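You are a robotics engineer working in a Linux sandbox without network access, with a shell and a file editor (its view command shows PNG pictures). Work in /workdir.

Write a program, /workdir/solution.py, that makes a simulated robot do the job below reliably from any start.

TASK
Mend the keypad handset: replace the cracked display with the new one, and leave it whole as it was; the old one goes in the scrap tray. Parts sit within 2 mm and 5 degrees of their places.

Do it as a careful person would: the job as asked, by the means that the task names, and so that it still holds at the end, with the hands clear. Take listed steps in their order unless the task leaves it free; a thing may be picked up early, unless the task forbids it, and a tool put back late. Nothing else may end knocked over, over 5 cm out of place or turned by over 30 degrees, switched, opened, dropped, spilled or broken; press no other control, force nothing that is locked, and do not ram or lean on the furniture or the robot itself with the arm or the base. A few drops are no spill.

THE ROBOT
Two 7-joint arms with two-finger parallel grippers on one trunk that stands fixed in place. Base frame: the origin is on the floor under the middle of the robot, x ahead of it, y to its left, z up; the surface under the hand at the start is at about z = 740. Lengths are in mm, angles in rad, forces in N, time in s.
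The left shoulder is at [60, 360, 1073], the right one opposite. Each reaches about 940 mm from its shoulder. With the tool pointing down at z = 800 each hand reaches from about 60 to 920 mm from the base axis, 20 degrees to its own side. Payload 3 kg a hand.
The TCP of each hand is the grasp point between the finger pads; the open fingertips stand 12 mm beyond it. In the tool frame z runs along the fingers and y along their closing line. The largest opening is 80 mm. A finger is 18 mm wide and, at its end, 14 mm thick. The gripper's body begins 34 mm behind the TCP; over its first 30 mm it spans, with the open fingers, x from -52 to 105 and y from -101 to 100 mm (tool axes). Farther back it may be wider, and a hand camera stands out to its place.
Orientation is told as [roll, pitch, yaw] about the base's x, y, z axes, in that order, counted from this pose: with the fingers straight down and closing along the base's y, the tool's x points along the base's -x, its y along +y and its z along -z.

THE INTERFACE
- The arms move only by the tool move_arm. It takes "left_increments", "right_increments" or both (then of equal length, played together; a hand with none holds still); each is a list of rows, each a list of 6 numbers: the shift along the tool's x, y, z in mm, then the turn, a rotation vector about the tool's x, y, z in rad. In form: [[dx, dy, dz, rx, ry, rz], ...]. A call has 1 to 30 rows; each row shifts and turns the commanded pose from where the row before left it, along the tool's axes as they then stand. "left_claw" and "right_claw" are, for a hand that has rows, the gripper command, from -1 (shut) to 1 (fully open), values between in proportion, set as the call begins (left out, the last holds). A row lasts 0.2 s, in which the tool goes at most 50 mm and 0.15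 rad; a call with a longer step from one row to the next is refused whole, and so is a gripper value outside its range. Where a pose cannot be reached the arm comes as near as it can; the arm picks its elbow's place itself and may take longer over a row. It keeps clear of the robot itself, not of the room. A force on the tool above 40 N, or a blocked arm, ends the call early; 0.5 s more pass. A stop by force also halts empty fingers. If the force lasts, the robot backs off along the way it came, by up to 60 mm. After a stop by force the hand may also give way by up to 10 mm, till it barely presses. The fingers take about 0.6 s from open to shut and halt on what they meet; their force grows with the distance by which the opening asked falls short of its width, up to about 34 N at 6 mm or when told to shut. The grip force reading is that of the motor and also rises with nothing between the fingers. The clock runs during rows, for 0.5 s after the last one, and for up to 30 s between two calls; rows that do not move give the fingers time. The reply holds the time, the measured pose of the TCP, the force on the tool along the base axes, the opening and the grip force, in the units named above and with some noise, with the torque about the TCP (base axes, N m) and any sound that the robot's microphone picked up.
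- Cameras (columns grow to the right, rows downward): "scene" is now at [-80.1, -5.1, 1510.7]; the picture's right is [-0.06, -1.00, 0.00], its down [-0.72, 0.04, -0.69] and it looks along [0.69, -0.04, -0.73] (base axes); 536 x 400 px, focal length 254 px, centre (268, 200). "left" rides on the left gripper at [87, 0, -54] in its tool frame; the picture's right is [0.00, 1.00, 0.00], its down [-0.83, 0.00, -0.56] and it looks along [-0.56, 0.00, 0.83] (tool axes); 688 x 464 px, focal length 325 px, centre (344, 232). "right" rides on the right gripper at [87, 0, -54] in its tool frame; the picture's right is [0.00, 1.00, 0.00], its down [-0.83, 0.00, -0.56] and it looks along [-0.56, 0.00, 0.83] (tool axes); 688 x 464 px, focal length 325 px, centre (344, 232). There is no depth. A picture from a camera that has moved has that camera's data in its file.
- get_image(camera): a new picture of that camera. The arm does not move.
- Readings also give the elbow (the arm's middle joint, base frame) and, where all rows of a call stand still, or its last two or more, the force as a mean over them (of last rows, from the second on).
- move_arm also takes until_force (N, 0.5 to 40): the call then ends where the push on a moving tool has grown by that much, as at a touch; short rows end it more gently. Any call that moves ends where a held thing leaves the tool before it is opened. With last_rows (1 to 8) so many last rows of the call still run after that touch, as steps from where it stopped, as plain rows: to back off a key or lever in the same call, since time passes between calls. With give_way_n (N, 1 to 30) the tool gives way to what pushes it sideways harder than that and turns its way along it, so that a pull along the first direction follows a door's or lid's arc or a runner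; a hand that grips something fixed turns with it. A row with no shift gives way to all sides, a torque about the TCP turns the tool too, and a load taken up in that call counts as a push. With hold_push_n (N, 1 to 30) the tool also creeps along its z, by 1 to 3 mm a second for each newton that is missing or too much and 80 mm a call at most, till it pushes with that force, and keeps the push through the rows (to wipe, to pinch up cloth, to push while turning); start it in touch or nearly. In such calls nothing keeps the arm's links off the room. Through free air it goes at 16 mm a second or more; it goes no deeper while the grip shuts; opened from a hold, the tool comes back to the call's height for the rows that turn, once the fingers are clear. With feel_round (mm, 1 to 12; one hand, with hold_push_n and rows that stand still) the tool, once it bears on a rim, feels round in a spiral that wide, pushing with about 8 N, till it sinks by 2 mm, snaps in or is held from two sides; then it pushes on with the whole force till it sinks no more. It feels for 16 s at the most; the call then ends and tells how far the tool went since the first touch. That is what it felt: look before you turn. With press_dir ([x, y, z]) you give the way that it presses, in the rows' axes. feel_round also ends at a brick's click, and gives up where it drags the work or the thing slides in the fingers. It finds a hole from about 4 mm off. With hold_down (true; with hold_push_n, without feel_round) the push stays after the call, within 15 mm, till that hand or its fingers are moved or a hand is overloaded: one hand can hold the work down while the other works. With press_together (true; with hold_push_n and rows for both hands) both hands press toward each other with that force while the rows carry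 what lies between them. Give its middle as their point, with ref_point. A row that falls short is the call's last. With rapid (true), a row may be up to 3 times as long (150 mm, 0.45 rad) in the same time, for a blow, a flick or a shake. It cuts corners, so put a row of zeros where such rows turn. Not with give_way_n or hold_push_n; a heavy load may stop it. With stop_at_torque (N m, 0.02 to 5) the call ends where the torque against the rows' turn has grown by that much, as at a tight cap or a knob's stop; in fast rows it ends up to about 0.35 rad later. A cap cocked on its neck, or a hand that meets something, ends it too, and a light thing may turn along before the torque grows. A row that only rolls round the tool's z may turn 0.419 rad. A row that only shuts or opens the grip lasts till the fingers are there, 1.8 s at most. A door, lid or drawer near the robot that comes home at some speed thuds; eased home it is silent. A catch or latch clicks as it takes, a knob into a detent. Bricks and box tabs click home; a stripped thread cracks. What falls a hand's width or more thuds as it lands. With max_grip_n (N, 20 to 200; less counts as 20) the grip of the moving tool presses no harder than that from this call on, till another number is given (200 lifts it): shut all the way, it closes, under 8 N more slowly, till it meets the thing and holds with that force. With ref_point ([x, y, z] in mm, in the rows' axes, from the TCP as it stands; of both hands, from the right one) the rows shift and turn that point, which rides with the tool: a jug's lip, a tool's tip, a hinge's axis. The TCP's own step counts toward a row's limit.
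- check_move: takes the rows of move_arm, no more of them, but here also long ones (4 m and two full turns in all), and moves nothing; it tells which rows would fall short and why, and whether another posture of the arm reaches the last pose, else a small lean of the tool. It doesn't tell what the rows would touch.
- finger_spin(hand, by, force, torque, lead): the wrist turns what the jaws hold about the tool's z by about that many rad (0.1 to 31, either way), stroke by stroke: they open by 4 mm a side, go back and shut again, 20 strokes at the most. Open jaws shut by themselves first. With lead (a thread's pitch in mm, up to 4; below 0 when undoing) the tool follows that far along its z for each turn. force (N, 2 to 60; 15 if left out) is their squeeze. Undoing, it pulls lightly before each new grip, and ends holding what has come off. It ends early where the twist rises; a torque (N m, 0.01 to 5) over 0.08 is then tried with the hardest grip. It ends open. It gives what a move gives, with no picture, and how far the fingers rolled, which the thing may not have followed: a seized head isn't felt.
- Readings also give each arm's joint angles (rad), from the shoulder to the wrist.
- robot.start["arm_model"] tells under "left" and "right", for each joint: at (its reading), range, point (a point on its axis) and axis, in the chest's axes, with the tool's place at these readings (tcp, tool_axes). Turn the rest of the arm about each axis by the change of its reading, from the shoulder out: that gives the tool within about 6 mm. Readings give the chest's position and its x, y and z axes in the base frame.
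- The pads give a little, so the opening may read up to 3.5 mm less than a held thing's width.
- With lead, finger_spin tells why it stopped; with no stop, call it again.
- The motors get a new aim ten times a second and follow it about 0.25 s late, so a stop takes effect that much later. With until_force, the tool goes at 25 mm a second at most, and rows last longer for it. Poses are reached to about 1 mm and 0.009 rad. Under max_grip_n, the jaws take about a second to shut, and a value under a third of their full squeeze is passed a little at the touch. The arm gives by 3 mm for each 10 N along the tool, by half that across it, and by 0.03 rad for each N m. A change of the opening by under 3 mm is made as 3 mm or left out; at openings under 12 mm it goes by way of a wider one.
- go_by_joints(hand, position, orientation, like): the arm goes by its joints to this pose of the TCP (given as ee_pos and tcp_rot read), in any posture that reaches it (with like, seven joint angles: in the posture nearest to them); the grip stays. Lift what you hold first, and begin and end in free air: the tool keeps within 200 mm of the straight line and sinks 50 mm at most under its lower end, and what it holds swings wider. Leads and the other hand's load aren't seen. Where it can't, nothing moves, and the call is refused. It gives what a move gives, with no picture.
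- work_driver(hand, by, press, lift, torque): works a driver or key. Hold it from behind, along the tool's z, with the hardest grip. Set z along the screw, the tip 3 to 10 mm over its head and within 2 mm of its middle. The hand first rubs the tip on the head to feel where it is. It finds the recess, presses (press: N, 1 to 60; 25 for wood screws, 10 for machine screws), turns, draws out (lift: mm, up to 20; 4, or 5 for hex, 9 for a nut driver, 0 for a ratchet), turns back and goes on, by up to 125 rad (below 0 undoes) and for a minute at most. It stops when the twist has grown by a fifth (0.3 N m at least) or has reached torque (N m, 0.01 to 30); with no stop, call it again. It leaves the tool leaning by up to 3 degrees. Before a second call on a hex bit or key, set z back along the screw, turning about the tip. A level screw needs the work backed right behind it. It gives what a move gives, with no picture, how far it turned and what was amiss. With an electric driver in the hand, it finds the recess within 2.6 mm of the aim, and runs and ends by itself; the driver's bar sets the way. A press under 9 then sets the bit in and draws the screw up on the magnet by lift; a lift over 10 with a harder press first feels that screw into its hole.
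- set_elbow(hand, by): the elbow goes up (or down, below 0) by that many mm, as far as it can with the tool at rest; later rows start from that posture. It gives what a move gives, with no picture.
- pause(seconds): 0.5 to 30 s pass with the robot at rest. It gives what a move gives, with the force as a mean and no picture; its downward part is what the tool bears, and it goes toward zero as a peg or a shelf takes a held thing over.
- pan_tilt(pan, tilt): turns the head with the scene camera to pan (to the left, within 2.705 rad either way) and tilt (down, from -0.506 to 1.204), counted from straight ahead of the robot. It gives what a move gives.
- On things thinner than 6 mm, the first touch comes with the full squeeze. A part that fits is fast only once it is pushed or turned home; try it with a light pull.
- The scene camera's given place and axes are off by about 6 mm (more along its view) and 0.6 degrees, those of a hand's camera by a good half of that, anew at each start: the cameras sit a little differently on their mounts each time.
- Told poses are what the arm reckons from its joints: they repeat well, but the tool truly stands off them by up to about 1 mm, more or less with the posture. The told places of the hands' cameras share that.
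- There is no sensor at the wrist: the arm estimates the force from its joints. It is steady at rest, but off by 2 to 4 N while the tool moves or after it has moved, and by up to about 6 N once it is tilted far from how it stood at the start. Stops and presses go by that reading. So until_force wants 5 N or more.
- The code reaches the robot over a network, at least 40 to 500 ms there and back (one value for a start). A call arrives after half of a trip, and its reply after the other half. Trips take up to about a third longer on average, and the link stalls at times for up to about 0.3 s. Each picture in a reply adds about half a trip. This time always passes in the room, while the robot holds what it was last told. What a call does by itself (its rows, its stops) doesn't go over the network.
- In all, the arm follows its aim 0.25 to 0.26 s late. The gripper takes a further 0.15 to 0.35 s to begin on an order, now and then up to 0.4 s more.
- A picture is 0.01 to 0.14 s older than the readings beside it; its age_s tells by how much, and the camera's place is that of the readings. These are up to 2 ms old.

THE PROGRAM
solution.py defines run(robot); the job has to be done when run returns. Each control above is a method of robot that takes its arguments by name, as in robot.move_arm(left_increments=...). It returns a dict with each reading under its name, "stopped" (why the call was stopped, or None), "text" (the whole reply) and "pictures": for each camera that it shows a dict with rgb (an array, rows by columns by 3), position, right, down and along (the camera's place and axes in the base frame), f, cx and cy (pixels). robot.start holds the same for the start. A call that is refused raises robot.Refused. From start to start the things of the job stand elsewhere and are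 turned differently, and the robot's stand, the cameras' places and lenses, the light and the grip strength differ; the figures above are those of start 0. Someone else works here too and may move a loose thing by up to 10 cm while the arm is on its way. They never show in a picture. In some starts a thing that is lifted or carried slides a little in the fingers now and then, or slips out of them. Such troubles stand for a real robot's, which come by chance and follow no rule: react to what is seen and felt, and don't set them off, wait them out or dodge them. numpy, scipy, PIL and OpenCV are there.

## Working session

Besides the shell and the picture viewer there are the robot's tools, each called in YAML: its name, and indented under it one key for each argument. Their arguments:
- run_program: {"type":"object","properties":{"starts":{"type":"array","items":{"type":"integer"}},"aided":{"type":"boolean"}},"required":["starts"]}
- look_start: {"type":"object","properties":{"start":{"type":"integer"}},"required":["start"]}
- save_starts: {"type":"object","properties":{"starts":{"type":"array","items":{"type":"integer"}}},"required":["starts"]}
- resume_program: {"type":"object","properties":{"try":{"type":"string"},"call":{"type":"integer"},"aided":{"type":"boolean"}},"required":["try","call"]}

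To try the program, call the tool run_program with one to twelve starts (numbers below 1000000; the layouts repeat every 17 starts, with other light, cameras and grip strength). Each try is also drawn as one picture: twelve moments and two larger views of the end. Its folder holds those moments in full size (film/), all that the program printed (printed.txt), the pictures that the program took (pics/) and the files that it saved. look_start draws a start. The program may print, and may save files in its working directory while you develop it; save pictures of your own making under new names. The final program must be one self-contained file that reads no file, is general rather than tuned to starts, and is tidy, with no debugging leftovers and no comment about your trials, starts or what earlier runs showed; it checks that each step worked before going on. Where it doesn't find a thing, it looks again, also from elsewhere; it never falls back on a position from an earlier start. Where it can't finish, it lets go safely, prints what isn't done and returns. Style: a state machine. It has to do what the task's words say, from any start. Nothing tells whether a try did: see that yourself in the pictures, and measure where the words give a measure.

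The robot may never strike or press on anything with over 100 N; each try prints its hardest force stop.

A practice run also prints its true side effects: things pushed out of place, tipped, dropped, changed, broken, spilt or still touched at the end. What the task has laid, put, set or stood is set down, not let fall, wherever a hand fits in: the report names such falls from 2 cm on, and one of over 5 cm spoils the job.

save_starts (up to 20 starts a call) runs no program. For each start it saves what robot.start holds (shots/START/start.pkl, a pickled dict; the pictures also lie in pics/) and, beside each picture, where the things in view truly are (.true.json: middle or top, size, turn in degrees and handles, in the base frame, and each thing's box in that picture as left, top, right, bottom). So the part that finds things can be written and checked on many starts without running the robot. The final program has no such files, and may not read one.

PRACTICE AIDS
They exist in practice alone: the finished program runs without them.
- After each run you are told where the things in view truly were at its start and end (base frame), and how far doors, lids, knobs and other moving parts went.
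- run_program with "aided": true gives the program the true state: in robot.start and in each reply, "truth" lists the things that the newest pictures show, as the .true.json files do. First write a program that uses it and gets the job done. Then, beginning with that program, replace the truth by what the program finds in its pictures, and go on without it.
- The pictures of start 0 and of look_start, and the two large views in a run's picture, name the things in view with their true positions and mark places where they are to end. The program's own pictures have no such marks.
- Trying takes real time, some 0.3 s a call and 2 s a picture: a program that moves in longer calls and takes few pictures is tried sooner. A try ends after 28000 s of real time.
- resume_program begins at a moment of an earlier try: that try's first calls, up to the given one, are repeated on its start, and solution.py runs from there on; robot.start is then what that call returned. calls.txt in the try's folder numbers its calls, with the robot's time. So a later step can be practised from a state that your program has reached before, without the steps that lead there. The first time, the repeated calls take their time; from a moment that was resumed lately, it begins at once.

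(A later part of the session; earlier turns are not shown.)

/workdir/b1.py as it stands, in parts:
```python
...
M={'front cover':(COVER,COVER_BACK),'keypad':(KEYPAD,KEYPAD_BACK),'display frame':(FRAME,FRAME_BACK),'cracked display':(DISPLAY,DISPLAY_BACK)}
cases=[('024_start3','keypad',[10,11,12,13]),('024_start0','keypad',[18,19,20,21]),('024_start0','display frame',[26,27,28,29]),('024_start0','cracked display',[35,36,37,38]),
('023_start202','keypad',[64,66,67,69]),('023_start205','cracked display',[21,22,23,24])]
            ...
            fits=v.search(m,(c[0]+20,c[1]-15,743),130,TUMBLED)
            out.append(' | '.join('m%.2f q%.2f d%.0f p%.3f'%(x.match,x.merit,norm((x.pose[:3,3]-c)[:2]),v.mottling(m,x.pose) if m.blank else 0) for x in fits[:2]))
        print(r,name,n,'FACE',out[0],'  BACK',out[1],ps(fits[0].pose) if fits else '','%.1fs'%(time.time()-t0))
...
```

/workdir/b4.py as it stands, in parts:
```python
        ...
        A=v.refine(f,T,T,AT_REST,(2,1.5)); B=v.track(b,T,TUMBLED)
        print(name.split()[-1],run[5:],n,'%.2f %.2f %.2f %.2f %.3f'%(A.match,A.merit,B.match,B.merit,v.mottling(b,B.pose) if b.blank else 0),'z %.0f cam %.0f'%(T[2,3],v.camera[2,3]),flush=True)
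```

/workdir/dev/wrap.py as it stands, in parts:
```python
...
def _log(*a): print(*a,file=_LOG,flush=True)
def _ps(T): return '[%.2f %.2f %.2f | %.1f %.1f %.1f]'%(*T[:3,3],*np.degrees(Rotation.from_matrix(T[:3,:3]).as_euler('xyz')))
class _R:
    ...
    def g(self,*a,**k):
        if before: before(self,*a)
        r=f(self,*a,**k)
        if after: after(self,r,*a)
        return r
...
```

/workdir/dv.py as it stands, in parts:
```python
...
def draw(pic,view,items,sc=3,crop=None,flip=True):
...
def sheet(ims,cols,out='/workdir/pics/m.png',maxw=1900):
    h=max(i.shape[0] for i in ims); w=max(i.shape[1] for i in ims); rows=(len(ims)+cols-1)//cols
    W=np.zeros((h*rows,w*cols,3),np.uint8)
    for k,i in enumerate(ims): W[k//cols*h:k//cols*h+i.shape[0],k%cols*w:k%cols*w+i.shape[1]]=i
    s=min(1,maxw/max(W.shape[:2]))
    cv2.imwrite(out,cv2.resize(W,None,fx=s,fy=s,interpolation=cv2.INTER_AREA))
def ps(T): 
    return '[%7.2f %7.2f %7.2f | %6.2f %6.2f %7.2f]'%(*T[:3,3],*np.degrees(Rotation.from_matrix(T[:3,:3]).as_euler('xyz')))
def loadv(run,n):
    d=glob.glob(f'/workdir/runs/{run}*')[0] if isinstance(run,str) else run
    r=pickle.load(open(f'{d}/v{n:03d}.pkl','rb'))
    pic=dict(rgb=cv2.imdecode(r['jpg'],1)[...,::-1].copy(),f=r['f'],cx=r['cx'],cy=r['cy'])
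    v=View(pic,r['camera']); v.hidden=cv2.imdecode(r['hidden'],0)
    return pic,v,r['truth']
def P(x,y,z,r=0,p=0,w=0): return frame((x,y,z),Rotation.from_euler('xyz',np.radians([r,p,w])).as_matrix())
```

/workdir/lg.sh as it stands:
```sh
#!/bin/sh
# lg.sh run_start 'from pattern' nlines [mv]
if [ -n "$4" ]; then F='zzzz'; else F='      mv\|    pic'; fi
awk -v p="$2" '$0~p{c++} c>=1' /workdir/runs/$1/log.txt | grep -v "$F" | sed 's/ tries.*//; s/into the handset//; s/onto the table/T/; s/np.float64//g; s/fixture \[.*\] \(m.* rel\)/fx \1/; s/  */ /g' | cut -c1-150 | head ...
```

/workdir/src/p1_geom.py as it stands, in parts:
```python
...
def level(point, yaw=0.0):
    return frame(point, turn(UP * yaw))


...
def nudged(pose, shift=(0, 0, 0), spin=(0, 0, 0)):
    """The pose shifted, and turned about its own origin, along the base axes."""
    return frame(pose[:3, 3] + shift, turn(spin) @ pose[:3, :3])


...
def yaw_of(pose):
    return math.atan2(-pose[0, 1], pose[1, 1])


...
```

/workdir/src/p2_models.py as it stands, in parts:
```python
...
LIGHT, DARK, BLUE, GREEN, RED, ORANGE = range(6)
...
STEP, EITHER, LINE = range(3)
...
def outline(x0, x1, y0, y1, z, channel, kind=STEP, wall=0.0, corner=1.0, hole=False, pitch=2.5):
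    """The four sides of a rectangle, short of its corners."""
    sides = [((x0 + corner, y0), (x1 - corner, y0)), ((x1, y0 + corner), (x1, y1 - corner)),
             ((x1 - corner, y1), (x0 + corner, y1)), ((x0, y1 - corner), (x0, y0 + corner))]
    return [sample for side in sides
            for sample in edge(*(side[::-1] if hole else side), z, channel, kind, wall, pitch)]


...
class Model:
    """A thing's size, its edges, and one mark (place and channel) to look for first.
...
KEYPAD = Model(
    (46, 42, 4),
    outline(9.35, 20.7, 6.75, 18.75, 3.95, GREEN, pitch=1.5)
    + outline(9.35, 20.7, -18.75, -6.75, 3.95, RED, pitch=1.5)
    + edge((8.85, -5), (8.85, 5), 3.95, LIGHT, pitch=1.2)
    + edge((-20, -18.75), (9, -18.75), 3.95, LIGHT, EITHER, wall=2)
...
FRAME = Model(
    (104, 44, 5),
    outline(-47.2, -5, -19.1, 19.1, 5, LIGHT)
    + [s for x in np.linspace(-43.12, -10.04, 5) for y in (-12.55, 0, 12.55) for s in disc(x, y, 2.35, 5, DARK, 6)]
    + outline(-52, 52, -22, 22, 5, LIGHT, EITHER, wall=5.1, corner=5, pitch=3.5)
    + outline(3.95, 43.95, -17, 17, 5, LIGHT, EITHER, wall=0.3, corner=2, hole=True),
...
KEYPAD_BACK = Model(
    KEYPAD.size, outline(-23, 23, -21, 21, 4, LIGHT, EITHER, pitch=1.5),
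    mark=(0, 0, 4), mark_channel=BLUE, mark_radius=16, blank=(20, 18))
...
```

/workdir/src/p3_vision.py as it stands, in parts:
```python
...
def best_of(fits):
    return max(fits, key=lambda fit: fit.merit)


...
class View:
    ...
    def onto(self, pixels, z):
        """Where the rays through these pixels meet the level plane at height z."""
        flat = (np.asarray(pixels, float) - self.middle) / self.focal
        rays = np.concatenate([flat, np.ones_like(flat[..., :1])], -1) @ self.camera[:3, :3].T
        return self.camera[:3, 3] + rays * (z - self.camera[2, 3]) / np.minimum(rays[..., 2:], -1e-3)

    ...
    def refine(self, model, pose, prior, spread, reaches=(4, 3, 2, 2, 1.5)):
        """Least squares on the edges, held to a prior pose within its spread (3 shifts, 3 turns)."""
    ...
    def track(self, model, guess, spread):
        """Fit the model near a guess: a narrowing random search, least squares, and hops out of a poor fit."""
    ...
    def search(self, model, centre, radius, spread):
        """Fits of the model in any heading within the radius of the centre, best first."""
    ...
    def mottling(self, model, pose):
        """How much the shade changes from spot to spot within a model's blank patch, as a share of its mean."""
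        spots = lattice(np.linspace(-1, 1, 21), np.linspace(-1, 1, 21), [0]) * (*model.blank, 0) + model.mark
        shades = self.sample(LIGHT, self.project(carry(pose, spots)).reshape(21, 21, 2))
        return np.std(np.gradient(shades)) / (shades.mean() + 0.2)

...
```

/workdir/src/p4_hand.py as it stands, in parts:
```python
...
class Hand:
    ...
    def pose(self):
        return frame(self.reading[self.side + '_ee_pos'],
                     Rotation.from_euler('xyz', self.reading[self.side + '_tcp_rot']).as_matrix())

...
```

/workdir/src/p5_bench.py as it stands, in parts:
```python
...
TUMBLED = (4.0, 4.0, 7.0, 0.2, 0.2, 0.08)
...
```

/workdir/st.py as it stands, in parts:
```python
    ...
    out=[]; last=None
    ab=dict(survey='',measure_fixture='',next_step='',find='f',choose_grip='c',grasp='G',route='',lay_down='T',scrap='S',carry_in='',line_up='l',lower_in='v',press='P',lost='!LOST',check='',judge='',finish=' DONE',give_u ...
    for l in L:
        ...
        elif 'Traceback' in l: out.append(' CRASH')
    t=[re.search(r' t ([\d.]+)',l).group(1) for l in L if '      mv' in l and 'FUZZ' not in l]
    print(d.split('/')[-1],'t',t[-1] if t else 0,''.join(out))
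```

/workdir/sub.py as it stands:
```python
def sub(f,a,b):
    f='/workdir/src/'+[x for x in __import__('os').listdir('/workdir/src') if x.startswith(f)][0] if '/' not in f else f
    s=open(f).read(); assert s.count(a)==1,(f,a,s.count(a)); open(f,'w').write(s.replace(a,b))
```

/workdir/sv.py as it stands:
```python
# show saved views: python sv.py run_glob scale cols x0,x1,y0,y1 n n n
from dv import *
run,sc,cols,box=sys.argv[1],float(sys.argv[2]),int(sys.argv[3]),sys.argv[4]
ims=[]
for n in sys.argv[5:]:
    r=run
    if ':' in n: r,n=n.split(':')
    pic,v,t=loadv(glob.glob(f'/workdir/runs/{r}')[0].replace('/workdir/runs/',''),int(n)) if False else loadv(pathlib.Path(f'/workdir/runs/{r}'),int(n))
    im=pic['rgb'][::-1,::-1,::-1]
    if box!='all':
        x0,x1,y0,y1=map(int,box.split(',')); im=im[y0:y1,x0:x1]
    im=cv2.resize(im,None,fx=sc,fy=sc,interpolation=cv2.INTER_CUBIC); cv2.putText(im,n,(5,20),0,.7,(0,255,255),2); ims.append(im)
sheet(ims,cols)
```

run_program:
  starts: [0,1,2,5,7,9]
  aided: true

```text
start 0: the program ran to its end; ended at 210 s after 105 calls; force stops 0; side effects: none; picture: runs/025_start0/film.png
truly, at the start (base frame, mm): new display middle [522.0, -187.0, 756.0], turned -56.0 degrees; keypad middle [638.0, -85.0, 776.0], turned -90.0 degrees; phone body middle [664.0, -85.0, 767.0], turned -90.0 degrees; display frame middle [664.0, -85.0, 772.0], turned -90.0 degrees; front cover middle [664.0, -85.0, 773.0], turned -90.0 degrees; cracked display middle [688.0, -85.0, 771.0], turned -90.0 degrees; scrap tray top [649.0, 185.0, 744.0], turned -90.0 degrees; red parts board middle [522.0, -187.0, 747.0], turned -56.0 degrees; scrap tray middle [649.0, 185.0, 753.0], turned -90.0 degrees; leaflet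 middle [912.0, -117.0, 873.0], turned -86.0 degrees
truly, at the end (base frame, mm): new display middle [522.0, -187.0, 756.0], turned -56.0 degrees; keypad middle [649.0, -233.0, 742.0], turned 75.0 degrees; phone body middle [664.0, -85.0, 767.0], turned -90.0 degrees; display frame middle [664.0, -85.0, 772.0], turned -90.0 degrees; front cover middle [467.0, -40.0, 744.0], turned 90.0 degrees; cracked display middle [688.0, -85.0, 771.0], turned -90.0 degrees; scrap tray top [649.0, 185.0, 744.0], turned -90.0 degrees; red parts board middle [522.0, -187.0, 747.0], turned -56.0 degrees
Stopped because the keypad is out of reach. Not done: keypad onto the table; display frame onto the table; cracked display into the scrap tray; new display into the handset; display frame into the handset; keypad into the handset; front cover into the handset.

start 1: the program ran to its end; ended at 652 s after 400 calls; force stops 0; side effects: none; picture: runs/025_start1/film.png
truly, at the start (base frame, mm): new display middle [583.0, -180.0, 756.0], turned -105.0 degrees; keypad middle [588.0, -35.0, 776.0], turned -90.0 degrees; phone body middle [614.0, -35.0, 767.0], turned -90.0 degrees; display frame middle [614.0, -35.0, 772.0], turned -90.0 degrees; front cover middle [614.0, -35.0, 773.0], turned -90.0 degrees; cracked display middle [638.0, -35.0, 771.0], turned -90.0 degrees; scrap tray top [599.0, 235.0, 744.0], turned -90.0 degrees; scrap tray middle [599.0, 235.0, 753.0], turned -90.0 degrees; red parts board middle [583.0, -180.0, 747.0], turned -105.0 degrees; leaflet middle [855.0, -120.0, 873.0], turned -106.0 degrees
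truly, at the end (base frame, mm): new display middle [583.0, -180.0, 756.0], turned -105.0 degrees; keypad middle [450.0, 72.0, 742.0], turned 74.0 degrees; phone body middle [614.0, -35.0, 767.0], turned -90.0 degrees; display frame middle [434.0, -171.0, 743.0], turned 90.0 degrees; front cover middle [418.0, -35.0, 744.0], turned 90.0 degrees; cracked display middle [638.0, -35.0, 771.0], turned -90.0 degrees; scrap tray top [599.0, 235.0, 744.0], turned -90.0 degrees; scrap tray middle [599.0, 235.0, 753.0], turned -90.0 degrees; red parts board middle [583.0, -180.0, 747.0], turned -105.0 degrees
The display frame slipped out of the fingers.
The display frame slipped out of the fingers.
Stopped because the display frame would not go onto the table. Not done: display frame onto the table; cracked display into the scrap tray; new display into the handset; display frame into the handset; keypad into the handset; front cover into the handset.

start 2: the program ran to its end; ended at 285 s after 177 calls; force stops 16, the hardest at 60 N; side effects: none; picture: runs/025_start2/film.png
truly, at the start (base frame, mm): new display middle [728.0, -208.0, 756.0], turned -110.0 degrees; keypad middle [688.0, -35.0, 776.0], turned -90.0 degrees; phone body middle [714.0, -35.0, 767.0], turned -90.0 degrees; display frame middle [714.0, -35.0, 772.0], turned -90.0 degrees; front cover middle [714.0, -35.0, 773.0], turned -90.0 degrees; cracked display middle [738.0, -35.0, 771.0], turned -90.0 degrees; scrap tray top [699.0, 235.0, 744.0], turned -90.0 degrees; red parts board middle [728.0, -208.0, 747.0], turned -110.0 degrees; scrap tray middle [699.0, 235.0, 753.0], turned -90.0 degrees
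truly, at the end (base frame, mm): 
The keypad slipped out of the fingers.
Stopped because the display frame is blocked. Not done: display frame onto the table; cracked display into the scrap tray; new display into the handset; display frame into the handset; keypad into the handset; front cover into the handset.

start 5: the program ran to its end; ended at 1423 s after 795 calls; force stops 0; side effects: none; picture: runs/025_start5/film.png
truly, at the start (base frame, mm): new display middle [641.0, -189.0, 756.0], turned -88.0 degrees; keypad middle [688.0, 15.0, 776.0], turned -90.0 degrees; phone body middle [714.0, 15.0, 767.0], turned -90.0 degrees; display frame middle [714.0, 15.0, 772.0], turned -90.0 degrees; front cover middle [714.0, 15.0, 773.0], turned -90.0 degrees; cracked display middle [738.0, 15.0, 771.0], turned -90.0 degrees; scrap tray top [699.0, 285.0, 744.0], turned -90.0 degrees; red parts board middle [641.0, -189.0, 747.0], turned -88.0 degrees; scrap tray middle [699.0, 285.0, 753.0], turned -90.0 degrees
truly, at the end (base frame, mm): new display middle [738.0, 15.0, 771.0], turned -90.0 degrees; keypad middle [688.0, 15.0, 776.0], turned -90.0 degrees; phone body middle [714.0, 15.0, 767.0], turned -90.0 degrees; display frame middle [714.0, 15.0, 772.0], turned -90.0 degrees; front cover middle [714.0, 15.0, 773.0], turned -90.0 degrees; cracked display middle [702.0, 284.0, 746.0], turned -90.0 degrees; scrap tray top [699.0, 285.0, 744.0], turned -90.0 degrees
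The new display is in, the handset is shut, and the cracked display lies in the scrap tray.

start 7: the program ran to its end; ended at 689 s after 442 calls; force stops 1, the hardest at 42 N; side effects: none; picture: runs/025_start7/film.png
truly, at the start (base frame, mm): new display middle [574.0, 1.0, 756.0], turned -69.0 degrees; keypad middle [688.0, 65.0, 776.0], turned -90.0 degrees; phone body middle [714.0, 65.0, 767.0], turned -90.0 degrees; display frame middle [714.0, 65.0, 772.0], turned -90.0 degrees; front cover middle [714.0, 65.0, 773.0], turned -90.0 degrees; cracked display middle [738.0, 65.0, 771.0], turned -90.0 degrees; scrap tray top [699.0, 335.0, 744.0], turned -90.0 degrees; red parts board middle [574.0, 1.0, 747.0], turned -69.0 degrees; scrap tray middle [699.0, 335.0, 753.0], turned -90.0 degrees
truly, at the end (base frame, mm): new display middle [738.0, 65.0, 771.0], turned -90.0 degrees; keypad middle [688.0, 65.0, 776.0], turned -90.0 degrees; phone body middle [714.0, 65.0, 767.0], turned -90.0 degrees; display frame middle [714.0, 65.0, 772.0], turned -90.0 degrees; front cover middle [714.0, 65.0, 773.0], turned -90.0 degrees; cracked display middle [701.0, 335.0, 746.0], turned -90.0 degrees; scrap tray top [699.0, 335.0, 744.0], turned -90.0 degrees
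The keypad slipped out of the fingers.
The new display is in, the handset is shut, and the cracked display lies in the scrap tray.

start 9: the program ran to its end; ended at 1249 s after 630 calls; force stops 0; side effects: pressed on wallx+ with the arm or base; picture: runs/025_start9/film.png
truly, at the start (base frame, mm): new display middle [671.0, -251.0, 756.0], turned -69.0 degrees; keypad middle [688.0, -35.0, 776.0], turned -90.0 degrees; phone body middle [714.0, -35.0, 767.0], turned -90.0 degrees; display frame middle [714.0, -35.0, 772.0], turned -90.0 degrees; front cover middle [714.0, -35.0, 773.0], turned -90.0 degrees; cracked display middle [738.0, -35.0, 771.0], turned -90.0 degrees; scrap tray top [699.0, 235.0, 744.0], turned -90.0 degrees; scrap tray middle [699.0, 235.0, 753.0], turned -90.0 degrees; red parts board middle [671.0, -251.0, 747.0], turned -69.0 degrees
truly, at the end (base frame, mm): new display middle [503.0, -261.0, 742.0], turned 89.0 degrees; keypad middle [550.0, 70.0, 742.0], turned -90.0 degrees; phone body middle [714.0, -35.0, 767.0], turned -90.0 degrees; display frame middle [533.0, -156.0, 743.0], turned -90.0 degrees; front cover middle [516.0, -36.0, 744.0], turned 90.0 degrees; cracked display middle [701.0, 235.0, 746.0], turned -90.0 degrees; scrap tray top [699.0, 235.0, 744.0], turned -90.0 degrees
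Stopped because the new display would not go into the handset. Not done: new display into the handset; display frame into the handset; keypad into the handset; front cover into the handset.
```

```bash
cd /workdir; sed -i "s/'      mv' in l and 'FUZZ' not in l/'      mv' in l and 'FUZZ' not in l and 'elbow' not in l/; s/lost='!LOST',/lost='!LOST',turn_over='O',drag='D',/" st.py; python st.py 025 | cut -c1-700; grep -h "mv elbow" runs/025_start[09]/log.txt | cut -c1-150 | head -12; ./lg.sh 025_start0 "STATE lay_down keypad" 40
```

```text
025_start0 t 210.4  | cov:cGOTf | key:fcGOTf???????cD GIVEUP
025_start1 t 651.9  | cov:cGOTf | key:fcGOTf | frm:fcGOTfcGTcGTcGT!LOSTfcGT!LOSTfcGTcGTcGTcGTcGTcGTcGTcGTcGTc GIVEUP
025_start2 t 285.1  | cov:cGOTf | key:fcGO!LOSTfc?fcGTf | frm:fcGOT!LOSTT!LOSTT!LOSTT!LOSTT!LOSTT!LOSTT!LOSTT!LOSTT!LOSTT!LOSTT!LOSTT!LOSTT!LOSTT!LOST GIVEUP
025_start5 t 1422.6  | cov:cGOTf | key:fcGOTf | frm:fcGOTf???cGTcGTcGTcGT | old:fcGOTfcGS | new:fcGOTfcGOTcGOTcGOTcGOTcGlvr | frm:fcGOTcGlvP | key:fcGOTcGOTc?fc?fc?fcGOTcGlv | cov:fcGOTcGlvrP DONE
025_start7 t 689.4  | cov:cGOTf | key:fcGO!LOSTf | frm:fcGOTfcGT | old:fcGOTfcGS | new:fcGOTfcGlvr | frm:fcGO!LOSTTcGlvP | key:fcGlv | cov:fcGlvP DONE
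025_start9 t 1248.7  | cov:cGOTf | key:fcGOTf | frm:fcGOTf | old:fcGOTfcGS | new:fcGOTfcGOTcGOTcGOTcGOTcGOTcGOTcGOTcGOTcGOTcGOTcGOTcGOTcGOTc GIVEUP
      mv elbow {'hand': 'right', 'by': 150} [-97.9, -453.1, 1343.1] [370.8, -359.8, 1092.4] None time: 66.2 left_ee_pos: [494.7, 53.7, 929.5] left_tcp
      mv elbow {'hand': 'left', 'by': 150} [138.0, 271.2, 1378.1] [469.8, 51.3, 929.7] None time: 71.8 left_ee_pos: [469.8, 51.3, 929.7] left_tcp_rot:
      mv elbow {'hand': 'left', 'by': 150} [-103.9, 333.9, 1353.9] [371.7, 359.3, 1094.0] None time: 137.9 left_ee_pos: [371.7, 359.3, 1094.0] left_tc
      mv elbow {'hand': 'right', 'by': 150} [163.8, -230.8, 1354.1] [470.4, 49.6, 930.4] None time: 145.0 left_ee_pos: [371.7, 359.3, 1093.9] left_tcp
      mv elbow {'hand': 'right', 'by': 150} [-92.1, -438.0, 1351.0] [376.9, -339.0, 1082.7] None time: 55.6 left_ee_pos: [494.9, 53.5, 929.5] left_tcp
      mv elbow {'hand': 'left', 'by': 150} [144.0, 279.0, 1377.9] [469.4, 50.6, 930.1] None time: 61.5 left_ee_pos: [469.4, 50.6, 930.1] left_tcp_rot:
      mv elbow {'hand': 'right', 'by': 150} [-99.8, -478.9, 1331.1] [391.0, -300.0, 1064.0] None time: 120.7 left_ee_pos: [471.0, 64.4, 931.2] left_tc
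      mv elbow {'hand': 'left', 'by': 150} [155.0, 293.1, 1378.0] [470.8, 49.7, 930.5] None time: 126.5 left_ee_pos: [470.8, 49.7, 930.5] left_tcp_rot
      mv elbow {'hand': 'right', 'by': 150} [-100.1, -441.0, 1346.1] [370.5, -351.8, 1088.1] None time: 190.3 left_ee_pos: [469.6, 63.4, 931.2] left_t
      mv elbow {'hand': 'left', 'by': 150} [171.1, 315.0, 1377.0] [469.8, 50.0, 930.2] None time: 196.1 left_ee_pos: [469.8, 50.0, 930.2] left_tcp_rot
      mv elbow {'hand': 'right', 'by': 150} [-97.1, -472.9, 1335.8] [393.2, -278.9, 1061.1] None time: 259.0 left_ee_pos: [468.9, 63.6, 929.8] left_tc
      mv elbow {'hand': 'left', 'by': 150} [184.0, 332.1, 1374.1] [469.9, 50.2, 929.9] None time: 264.8 left_ee_pos: [469.9, 50.2, 929.9] left_tcp_rot
STATE lay_down keypad T
 TRUTH keypad [650.0, -235.0, 788.0] 165.0 180
 held True [-1.13 -0.03 -11.05 | 1.3 0.2 -89.8] m0.90 s0.71 n1
STATE find keypad T
 TRUTH keypad [649.0, -233.0, 742.0] 165.0 180
 spot keypad False [663.85 -254.81 740.00 | 0.0 0.0 0.0] m0.91 s0.95 n26 
 spot keypad False [663.85 -254.81 740.00 | 0.0 0.0 0.0] m0.99 s1.00 n26 
 spot keypad False [663.85 -254.81 740.00 | 0.0 0.0 0.0] m0.24 s1.00 n26 
 spot keypad False [663.85 -254.81 740.00 | 0.0 0.0 0.0] m1.00 s1.00 n26 
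 spot keypad False [663.85 -254.81 740.00 | 0.0 0.0 0.0] m0.99 s0.97 n26 
 spot keypad False [663.85 -254.81 740.00 | 0.0 0.0 0.0] m0.99 s1.00 n26 
 spot keypad False [663.85 -254.81 740.00 | 0.0 0.0 0.0] m0.26 s1.00 n26 
 spot keypad True [868.95 -272.00 769.17 | -3.7 -12.4 -1.0] m1.00 s1.00 n26 
STATE judge keypad T
STATE choose_grip keypad T
 grip ('right', '[866.04 -271.05 782.52 | -3.7 -12.4 -1.0]', 38, 50, (6.0), 691)
 spot keypad True [934.21 -280.45 745.45 | -5.2 -12.0 0.2] m0.95 s1.00 n26 
 grip None
STATE drag keypad T
STATE give_up keypad T
```

```bash
cd /workdir; awk '/STATE lay_down keypad/{c++} c>=1' runs/025_start0/log.txt | grep "pic" | head -12 | tr '\n' ' '; python - <<'E'
from dv import *
for n in range(13,23):
    pic,v,t=loadv('025_start0',n)
    c=v.onto(np.array([344,232.]),743)
    for m in (KEYPAD,KEYPAD_BACK):
        fits=v.search(m,(c[0],c[1],743),168,TUMBLED)
        print(n,m is KEYPAD_BACK,[('%.2f'%x.match,x.pose[:3,3].round().tolist(),round(float(v.mottling(m,x.pose)),3) if m.blank else 0) for x in fits[:3]])
E
python sv.py 025_start0 1 3 all 14 15 16 17 20 21
```

```text
    pic 12 right     pic 13 right     pic 14 right     pic 15 right     pic 16 right     pic 17 right     pic 18 right     pic 19 right     pic 20 right     pic 21 right 13 False []
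13 True [('0.89', [648.0, -234.0, 740.0], 0.009), ('0.89', [648.0, -234.0, 740.0], 0.009)]
14 False []
14 True [('0.99', [522.0, -190.0, 755.0], 0.089), ('0.99', [522.0, -190.0, 755.0], 0.089), ('0.99', [522.0, -190.0, 755.0], 0.089)]
15 False []
15 True []
16 False []
16 True [('1.00', [524.0, -184.0, 736.0], 0.045), ('1.00', [524.0, -184.0, 736.0], 0.045), ('1.00', [524.0, -184.0, 736.0], 0.045)]
17 False []
17 True [('0.88', [649.0, -234.0, 739.0], 0.009), ('0.88', [649.0, -234.0, 739.0], 0.009)]
18 False []
18 True [('1.00', [519.0, -169.0, 731.0], 0.024), ('1.00', [519.0, -169.0, 731.0], 0.024), ('0.99', [520.0, -186.0, 749.0], 0.086)]
19 False []
19 True []
20 False []
20 True [('1.00', [524.0, -184.0, 736.0], 0.043), ('1.00', [524.0, -184.0, 736.0], 0.043), ('1.00', [524.0, -184.0, 736.0], 0.043)]
21 False [('0.95', [931.0, -280.0, 747.0], 0), ('0.95', [931.0, -280.0, 747.0], 0), ('0.56', [935.0, -280.0, 745.0], 0)]
21 True [('0.74', [895.0, -275.0, 738.0], 0.125), ('0.74', [895.0, -275.0, 738.0], 0.125), ('0.69', [888.0, -275.0, 739.0], 0.119)]Traceback (most recent call last):
  File "<stdin>", line 3, in <module>
  File "/workdir/dv.py", line 35, in loadv
    r=pickle.load(open(f'{d}/v{n:03d}.pkl','rb'))
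                  ~~~~^^^^^^^^^^^^^^^^^^^^^^^^^^
FileNotFoundError: [Errno 2] No such file or directory: '/workdir/runs/025_start0/v022.pkl'
```

View /workdir/pics/m.png

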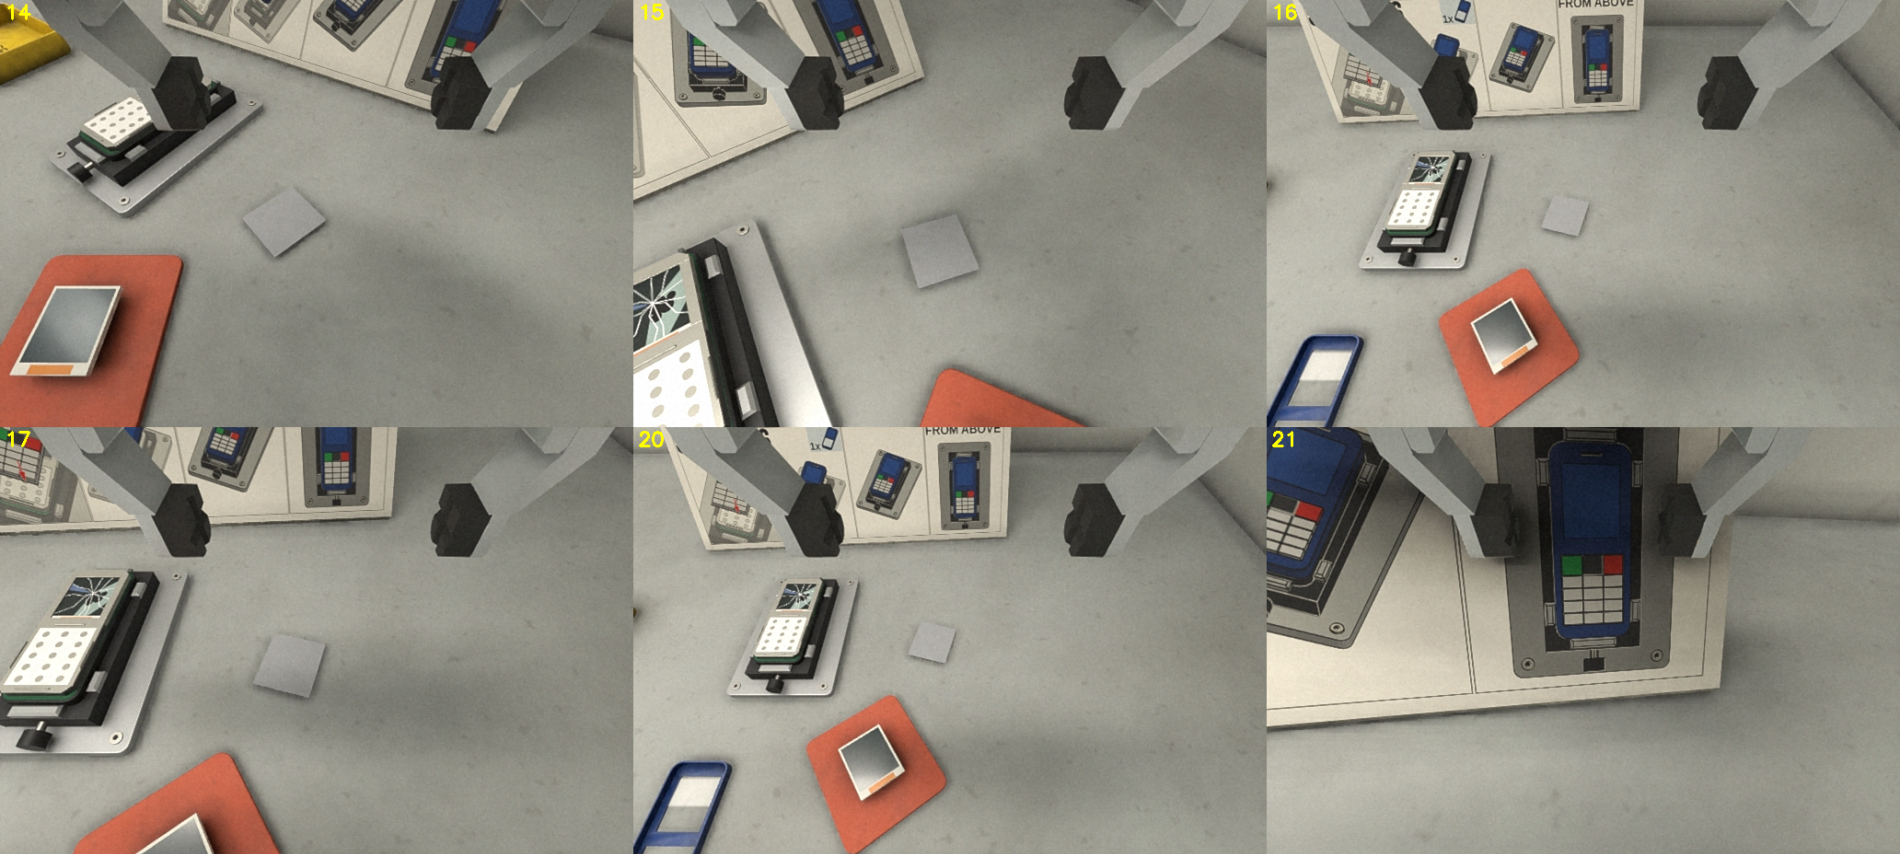

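```bash
cd /workdir; ./lg.sh 025_start9 "STATE turn_over new" 34;  ./lg.sh 025_start1 "STATE find display frame" 24 | tail -12; awk '/STATE turn_over display frame/{c++} c>=1' runs/025_start2/log.txt | cut -c1-200 | head -26 | tail -14
```

```text
STATE turn_over new display 
STATE lay_down new display 
 TRUTH new display [504.0, -259.0, 776.0] 195.0 180
 held True [-1.02 -0.20 -13.12 | -0.4 0.6 89.0] m0.93 s0.72 n1
STATE find new display 
 TRUTH new display [505.0, -260.0, 742.0] 195.0 180
 spot new display BACK True [506.59 -259.81 738.50 | 0.1 -0.7 15.0] m1.00 s1.00 n26 
STATE judge new display 
STATE choose_grip new display 
 grip ('left', '[506.42 -259.87 753.10 | 0.1 -0.7 15.0]', (38.0), (50.0), (4.3), 685)
 spot new display BACK True [506.40 -259.79 738.67 | 0.1 -0.9 15.1] m1.00 s1.00 n1 
 grip ('left', '[512.17 -258.26 752.56 | 0.1 0.0 15.1]', (38.0), (50.0), (4.0), 688)
STATE grasp new display 
STATE route new display 
 TRUTH new display [505.0, -260.0, 751.0] 195.0 180
 held True [-6.37 0.15 -13.45 | 0.1 -0.4 0.4] m0.95 s0.71 n1
STATE turn_over new display 
STATE lay_down new display 
 TRUTH new display [501.0, -260.0, 774.0] 179.0 179
 held True [-9.78 0.22 -14.06 | 0.6 1.7 0.5] m0.66 s0.75 n2
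STATE check new display 
 TRUTH new display [507.0, -261.0, 742.0] 180.0 180
 spot new display BACK True [508.60 -260.98 738.90 | -0.2 -1.0 -0.5] m0.98 s1.00 n1 
STATE judge new display 
STATE choose_grip new display 
 grip ('left', '[508.57 -260.92 752.70 | -0.2 0.0 -0.5]', (38.0), (50.0), (2.3), 687)
 spot new display BACK True [508.64 -261.20 738.76 | 0.1 -1.0 -0.6] m1.00 s1.00 n1 
 grip ('left', '[508.61 -261.22 752.56 | 0.1 0.0 -0.6]', (38.0), (50.0), (2.7), 688)
STATE grasp new display 
STATE route new display 
 TRUTH new display [507.0, -261.0, 751.0] 179.0 180
 held True [-0.74 0.23 -13.25 | 0.5 -0.8 0.4] m0.93 s0.70 n1
STATE turn_over new display 
STATE lay_down new display 
 held True [25.71 -0.10 -12.67 | 0.2 -0.3 -0.2] m0.88 s0.80 n1
STATE find display frame T
 TRUTH display frame [432.0, -156.0, 743.0] 180.0 180
 spot display frame BACK True [430.04 -156.65 747.67 | 2.9 2.9 1.0] m0.95 s1.00 n26 
STATE judge display frame T
STATE choose_grip display frame T
 grip ('left', '[430.72 -157.31 760.94 | 2.9 2.9 1.0]', (44.0), (56.0), (0.0), 572)
 spot display frame BACK True [430.26 -156.46 744.81 | 1.6 3.5 1.2] m0.82 s1.00 n1 
 grip ('left', '[431.08 -156.82 758.08 | 1.6 3.5 1.2]', (44.0), (56.0), (0.0), 570)
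STATE grasp display frame T
STATE route display frame T
 TRUTH display frame [432.0, -157.0, 752.0] 182.0 180
      mv elbow {'hand': 'right', 'by': 150} [312.8, -544.8, 1165.9] [467.9, 1.0, 931.0] None time: 225.6 left_ee_pos: [495.6, 56.1, 930.2] left_tcp_rot: [-1.571, -0.003, -0.004] left_contact_fo
      mv l 21  t 230.4 [476.9, 55.6, 940.5] [-5.6 -0.1  0.5] F [2.2, 20.7, 25.4] gap 43.2 el 212 
      mv elbow {'hand': 'left', 'by': 150} [128.1, 275.0, 1381.0] [476.5, 55.8, 941.8] None time: 231.7 left_ee_pos: [476.5, 55.8, 941.8] left_tcp_rot: [-0.096, -0.003, 0.012] left_contact_for
STATE lay_down display frame onto the table tries 1 mis 0 cpu 18
      mv l 15  t 234.2 [485.0, 53.4, 935.9] [-6.7 -1.9 -1.1] F [-3.8, 1.9, 5.3] gap 42.9 el 299 stopped in row 3 (right hand): the force on the tool passed its limit at 52
STATE lost display frame onto the table tries 1 mis 0 cpu 18
      mv l 2  t 235.2 [483.5, 54.7, 942.9] [-6.3 -1.8 -0.8] F [-0.6, -0.1, -0.2] gap 42.9 el 301 
STATE route display frame onto the table tries 2 mis 0 cpu 18
    pic 19 left
    held True [-24.75 -0.07 -13.42 | -0.0 0.4 0.3] m0.79 s1.00 n1
STATE lay_down display frame onto the table tries 2 mis 0 cpu 18
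      mv l 14  t 237.1 [487.7, 53.6, 914.5] [-10.2  -2.3  -1.1] F [-2.6, 0.9, 5.8] gap 42.9 el 293 stopped in row 6 (left hand): the force on the tool passed its limit at 49 
STATE lost display frame onto the table tries 2 mis 0 cpu 18
      mv l 2  t 238.1 [487.0, 53.6, 921.2] [-9.7 -2.4 -1.1] F [-1.9, 0.5, 0.7] gap 42.9 el 295 
```

```bash
cd /workdir; cat > b5.py <<'E'
from dv import *
import re
name,model=sys.argv[1],eval(sys.argv[2]); ims=[]
for run in sorted(glob.glob('runs/02[5-9]_*')):
    n=0;k=0
    for l in open(run+'/log.txt'):
        if l.startswith('    pic'): n=int(l.split()[1])
        m=re.match(r'    spot (%s) BACK True \[(.*?)\]'%name,l)
        if not m: continue
        k+=1
        if k>4: break
        T=P(*[float(x) for x in m[2].replace('|','').split()])
        pic,v,t=loadv(pathlib.Path(run),n); c=t[m[1]][0]
        G=level((c[0],c[1],740),yaw_of(T))
        f=v.track(model,G,TUMBLED); g=v.track(model,G,(3,3,.01,.001,.001,.03))
        print(run[5:],n,'cam %.0f'%v.camera[2,3],'m%.2f q%.2f'%(f.match,f.merit),ps(np.linalg.inv(G)@f.pose),'flat m%.2f q%.2f'%(g.match,g.merit))
        if k in(1,2): ims.append(draw(pic,v,[(model,g.pose)],5,'auto'))
sheet([cv2.resize(i,None,fx=620/max(i.shape[:2]),fy=620/max(i.shape[:2])) for i in ims[:6]],3)
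E
python b5.py 'display frame' FRAME_BACK
```

```text
025_start1 13 cam 934 m0.93 q0.76 [  -1.92   -0.67    7.66 |   2.82   2.77    0.12] flat m0.64 q0.55
025_start1 14 cam 852 m0.82 q0.70 [  -1.80   -0.45    4.87 |   1.63   3.56    0.07] flat m0.38 q0.27
025_start1 18 cam 850 m0.55 q0.46 [  -2.90   -2.24    7.14 |  -3.49   2.34   -3.85] flat m0.37 q0.26
025_start1 19 cam 849 m0.81 q0.71 [  -0.77   -0.10    4.56 |   1.63   3.54    0.06] flat m0.36 q0.25
025_start5 16 cam 1012 m0.81 q0.71 [ -11.81   -4.01   20.78 |  -0.04   6.84   -0.08] flat m0.57 q0.51
025_start5 17 cam 870 m0.81 q0.69 [  -1.09   -0.81    4.35 |   1.58   3.41    0.04] flat m0.37 q0.31
025_start5 18 cam 847 m0.67 q0.57 [  -2.57   -1.35    6.46 |   0.03  -3.12   -1.06] flat m0.44 q0.34
025_start5 22 cam 846 m0.71 q0.60 [  -0.11   -0.99    2.83 |   1.47   0.81   -0.18] flat m0.34 q0.29
025_start7 12 cam 933 m0.79 q0.71 [  -5.42   -2.81    8.89 |  -0.00   6.57   -0.01] flat m0.59 q0.50
025_start7 13 cam 855 m0.79 q0.70 [  -2.05   -0.38    2.53 |   1.16   3.16    0.03] flat m0.61 q0.53
025_start7 17 cam 843 m0.82 q0.73 [  -1.05   -0.51    2.03 |   0.31   1.02    0.00] flat m0.65 q0.54
025_start7 42 cam 926 m0.86 q0.80 [  -1.42   -0.17    2.34 |   0.92   1.38   -0.03] flat m0.79 q0.70
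```

View /workdir/pics/m.png

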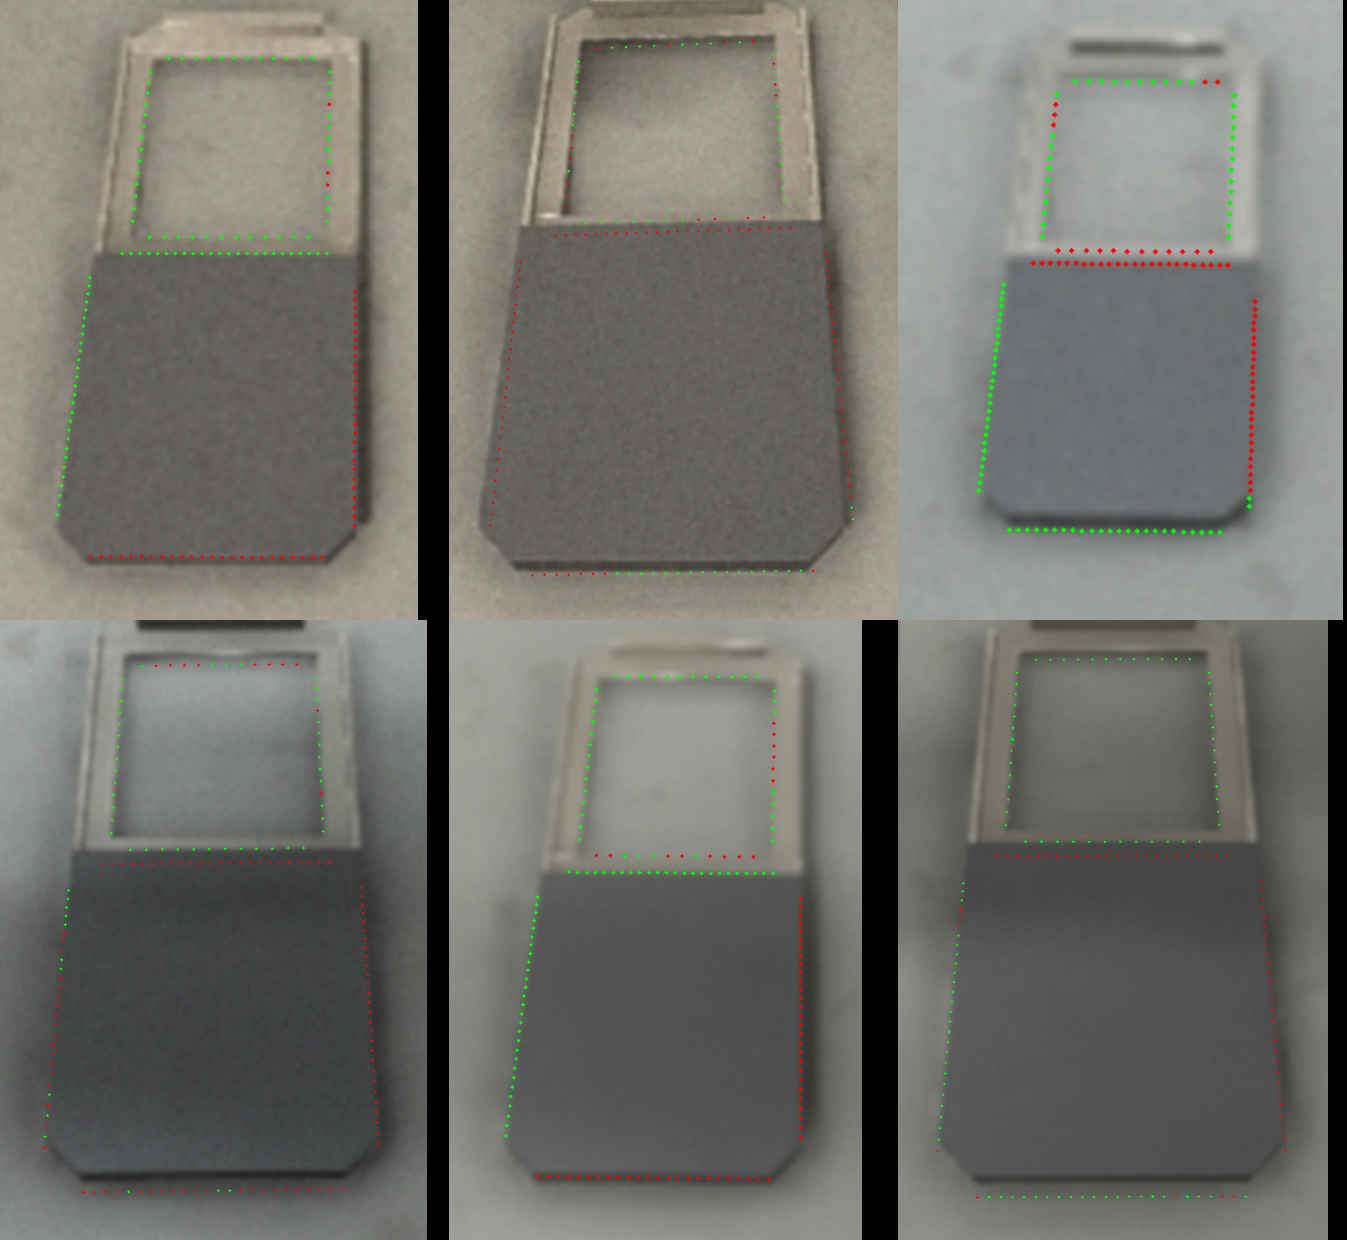

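```bash
cd /workdir; cat > b6.py <<'E'
from dv import *
import re
V=[]
for run in sorted(glob.glob('runs/025_*')):
    n=0;k=0
    for l in open(run+'/log.txt'):
        if l.startswith('    pic'): n=int(l.split()[1])
        m=re.match(r'    spot (display frame) BACK True \[(.*?)\]',l)
        if not m: continue
        k+=1
        if k>5: break
        T=P(*[float(x) for x in m[2].replace('|','').split()])
        pic,v,t=loadv(pathlib.Path(run),n); c=t[m[1]][0]
        V.append((v,level((c[0],c[1],740.7),yaw_of(T))))
for n in (26,27,28,29): V.append((loadv('024_start0',n)[1],P(498.3,63.1,740.7)))
def mk(p): return Model(FRAME.size,outline(p[0],p[1],-p[2],p[2],5,DARK,wall=p[3],corner=4,pitch=1.5)+outline(p[4],43.95,-17,17,p[5],LIGHT,EITHER,corner=2,hole=True))
def ev(p,show=False):
    m=mk(p); s=0
    for v,G in V:
        f=best_of([v.refine(m,nudged(G,d),G,(.7,.7,.7,.01,.01,.02),(5,3,2,1.5)) for d in ((0,0,0),(.5,0,.5),(-.5,0,.5))]); s+=f.merit
        if show:
            g=v.track(m,G,TUMBLED); print('%.2f %.2f'%(f.match,f.merit),ps(np.linalg.inv(G)@f.pose),'%.2f %.2f'%(g.match,g.merit),ps(np.linalg.inv(G)@g.pose))
    return s/len(V)
p=np.array([-52,0,22,3,3.95,1.0]); b=ev(p)
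for st in (1,1,.5,.5,.25):
    for i in range(6):
        for d in (st,-st):
            q=p.copy(); q[i]+=d; e=ev(q)
            if e>b: p,b=q,e
    print(p,b)
ev(p,True)
E
python b6.py
```

```text
[-51.     0.    22.     3.     4.95   1.  ] 0.7269395545168376
[-51.     0.    22.     3.     4.95   1.  ] 0.7269395545168376
[-51.     0.    22.     3.5    4.95   1.  ] 0.7276230255111693
[-51.     0.    22.     3.5    4.95   1.  ] 0.7276230255111693
[-50.75   0.    22.     3.5    4.95   1.  ] 0.7315345748389886
0.81 0.75 [  -0.19    0.63    1.26 |   0.06  -1.63   -1.03] 0.82 0.76 [  -0.07    0.68    1.09 |   0.02  -1.99   -1.10]
0.76 0.70 [  -0.75    0.45    1.03 |  -0.18  -0.79   -1.21] 0.77 0.70 [  -0.73    0.46    1.01 |  -0.32  -0.90   -1.27]
0.80 0.72 [   0.12    0.59    0.93 |  -0.09  -0.81   -0.86] 0.80 0.72 [   0.17    0.60    0.87 |  -0.18  -0.94   -0.90]
0.76 0.69 [   0.05    0.61    1.10 |   0.05  -0.64   -1.07] 0.76 0.69 [   0.07    0.61    1.09 |   0.00  -0.69   -1.10]
0.77 0.69 [  -0.80    0.70    1.39 |   0.38   0.85   -0.57] 0.76 0.71 [   0.02    0.92    0.68 |  -0.23  -1.08   -0.97]
0.73 0.64 [  -0.07    0.74    0.96 |   0.12  -0.60    0.58] 0.80 0.70 [   1.42    0.97   -0.00 |   1.07  -3.50    0.15]
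0.73 0.65 [  -0.11   -0.14    0.37 |   0.04  -1.34   -1.02] 0.72 0.66 [   0.19   -0.07    0.00 |  -0.21  -1.98   -1.16]
0.72 0.65 [   0.01    0.06    0.06 |   0.05  -1.37   -1.05] 0.72 0.66 [   0.16    0.11   -0.11 |  -0.06  -1.67   -1.14]
0.73 0.65 [  -0.59   -0.48    0.52 |   0.08  -1.22   -1.04] 0.73 0.65 [  -0.52   -0.46    0.45 |  -0.02  -1.40   -1.09]
0.73 0.65 [  -0.27   -0.57    0.14 |  -0.09  -1.22   -1.14] 0.73 0.66 [  -0.13   -0.52   -0.01 |  -0.29  -1.54   -1.24]
0.73 0.67 [  -2.14   -0.22    0.32 |   0.05  -1.17    0.09] 0.78 0.68 [  -7.11   -2.81    7.88 |   0.10   7.01   -0.00]
0.74 0.70 [  -1.94    0.06   -0.35 |  -0.11  -0.95   -0.81] 0.75 0.70 [  -2.72   -0.12    0.42 |   0.51   1.34   -0.39]
0.81 0.75 [  -1.63   -0.23   -0.07 |  -0.28  -0.81   -0.45] 0.81 0.75 [  -1.61   -0.23   -0.09 |  -0.38  -0.85   -0.47]
0.78 0.74 [  -1.32    0.08   -0.99 |   0.02  -0.95   -0.46] 0.88 0.79 [  -2.75   -0.11    0.72 |   0.68   1.43   -0.11]
0.80 0.74 [  -1.57   -0.18   -0.29 |  -0.18  -0.94   -0.42] 0.79 0.74 [  -1.55   -0.17   -0.32 |  -0.24  -0.98   -0.43]
0.95 0.85 [  -1.48    0.09    0.22 |  -0.02  -0.39    0.00] 0.95 0.85 [  -1.53    0.09    0.27 |  -0.02  -0.37    0.01]
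0.94 0.85 [  -1.69    0.12    0.65 |   0.06  -0.88    0.07] 1.00 0.93 [  -2.39    0.12    1.10 |   0.22   0.71    0.08]
1.00 0.93 [  -1.48   -0.00    1.00 |   0.40  -0.71   -0.10] 1.00 0.94 [  -1.55   -0.06    1.17 |   0.45  -0.73   -0.11]
1.00 0.89 [  -1.98    0.31    0.72 |   0.07  -0.67    0.10] 0.99 0.93 [  -3.21    0.33    2.69 |   0.29   0.03    0.12]
```

```bash
cd /workdir; python - <<'E'
from sub import sub
sub('p2', """outline(-52, -2, -22, 22, 5, DARK, wall=4.5, corner=4, pitch=1.5)
    + outline(3.95, 43.95, -17, 17, 0.5, LIGHT""", """outline(-52, -1, -22, 22, 5, DARK, wall=3.5, corner=4, pitch=1.5)
    + outline(3.95, 43.95, -17, 17, 1, LIGHT""")
E
sed -i 's/draw(pic,v,\[(model,g.pose)\],5/draw(pic,v,[(model,f.pose)],5/; s/if k in(1,2)/if k in(2,)/' b5.py;  python b5.py 'display frame' FRAME_BACK
```

```text
025_start1 13 cam 934 m0.86 q0.75 [  -2.84   -0.50    6.97 |   2.96   4.91    0.50] flat m0.67 q0.51
025_start1 14 cam 852 m0.76 q0.72 [   0.20    0.41    1.71 |   0.08   0.09   -1.05] flat m0.40 q0.26
025_start1 18 cam 850 m0.80 q0.74 [   1.11    0.56    1.56 |   0.06   0.07   -0.73] flat m0.61 q0.51
025_start1 19 cam 849 m0.76 q0.71 [   0.94    0.55    1.85 |   0.41   0.36   -0.87] flat m0.37 q0.26
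025_start5 16 cam 1012 m0.88 q0.71 [ -13.53   -4.09   21.45 |  -0.24   8.33    0.03] flat m0.72 q0.58
025_start5 17 cam 870 m0.71 q0.67 [   1.06   -0.14    0.79 |   0.19  -0.79   -0.96] flat m0.54 q0.47
025_start5 18 cam 847 m0.58 q0.51 [  -0.31   -1.22    5.52 |   0.46  -1.36   -0.88] flat m0.64 q0.46
025_start5 22 cam 846 m0.73 q0.67 [   0.47   -0.49    1.09 |   0.28  -0.42   -0.93] flat m0.52 q0.42
025_start7 12 cam 933 m0.77 q0.68 [  -5.35   -1.61    7.23 |   3.62   6.52    1.78] flat m0.73 q0.62
025_start7 13 cam 855 m0.75 q0.71 [  -0.92    0.03    0.21 |   0.04   0.06   -0.69] flat m0.74 q0.70
025_start7 17 cam 843 m0.82 q0.75 [  -0.64   -0.28    0.56 |  -0.20   0.11   -0.36] flat m0.80 q0.66
025_start7 42 cam 926 m0.88 q0.80 [  -2.06   -0.16    1.64 |   0.80   2.67   -0.02] flat m0.80 q0.73
```

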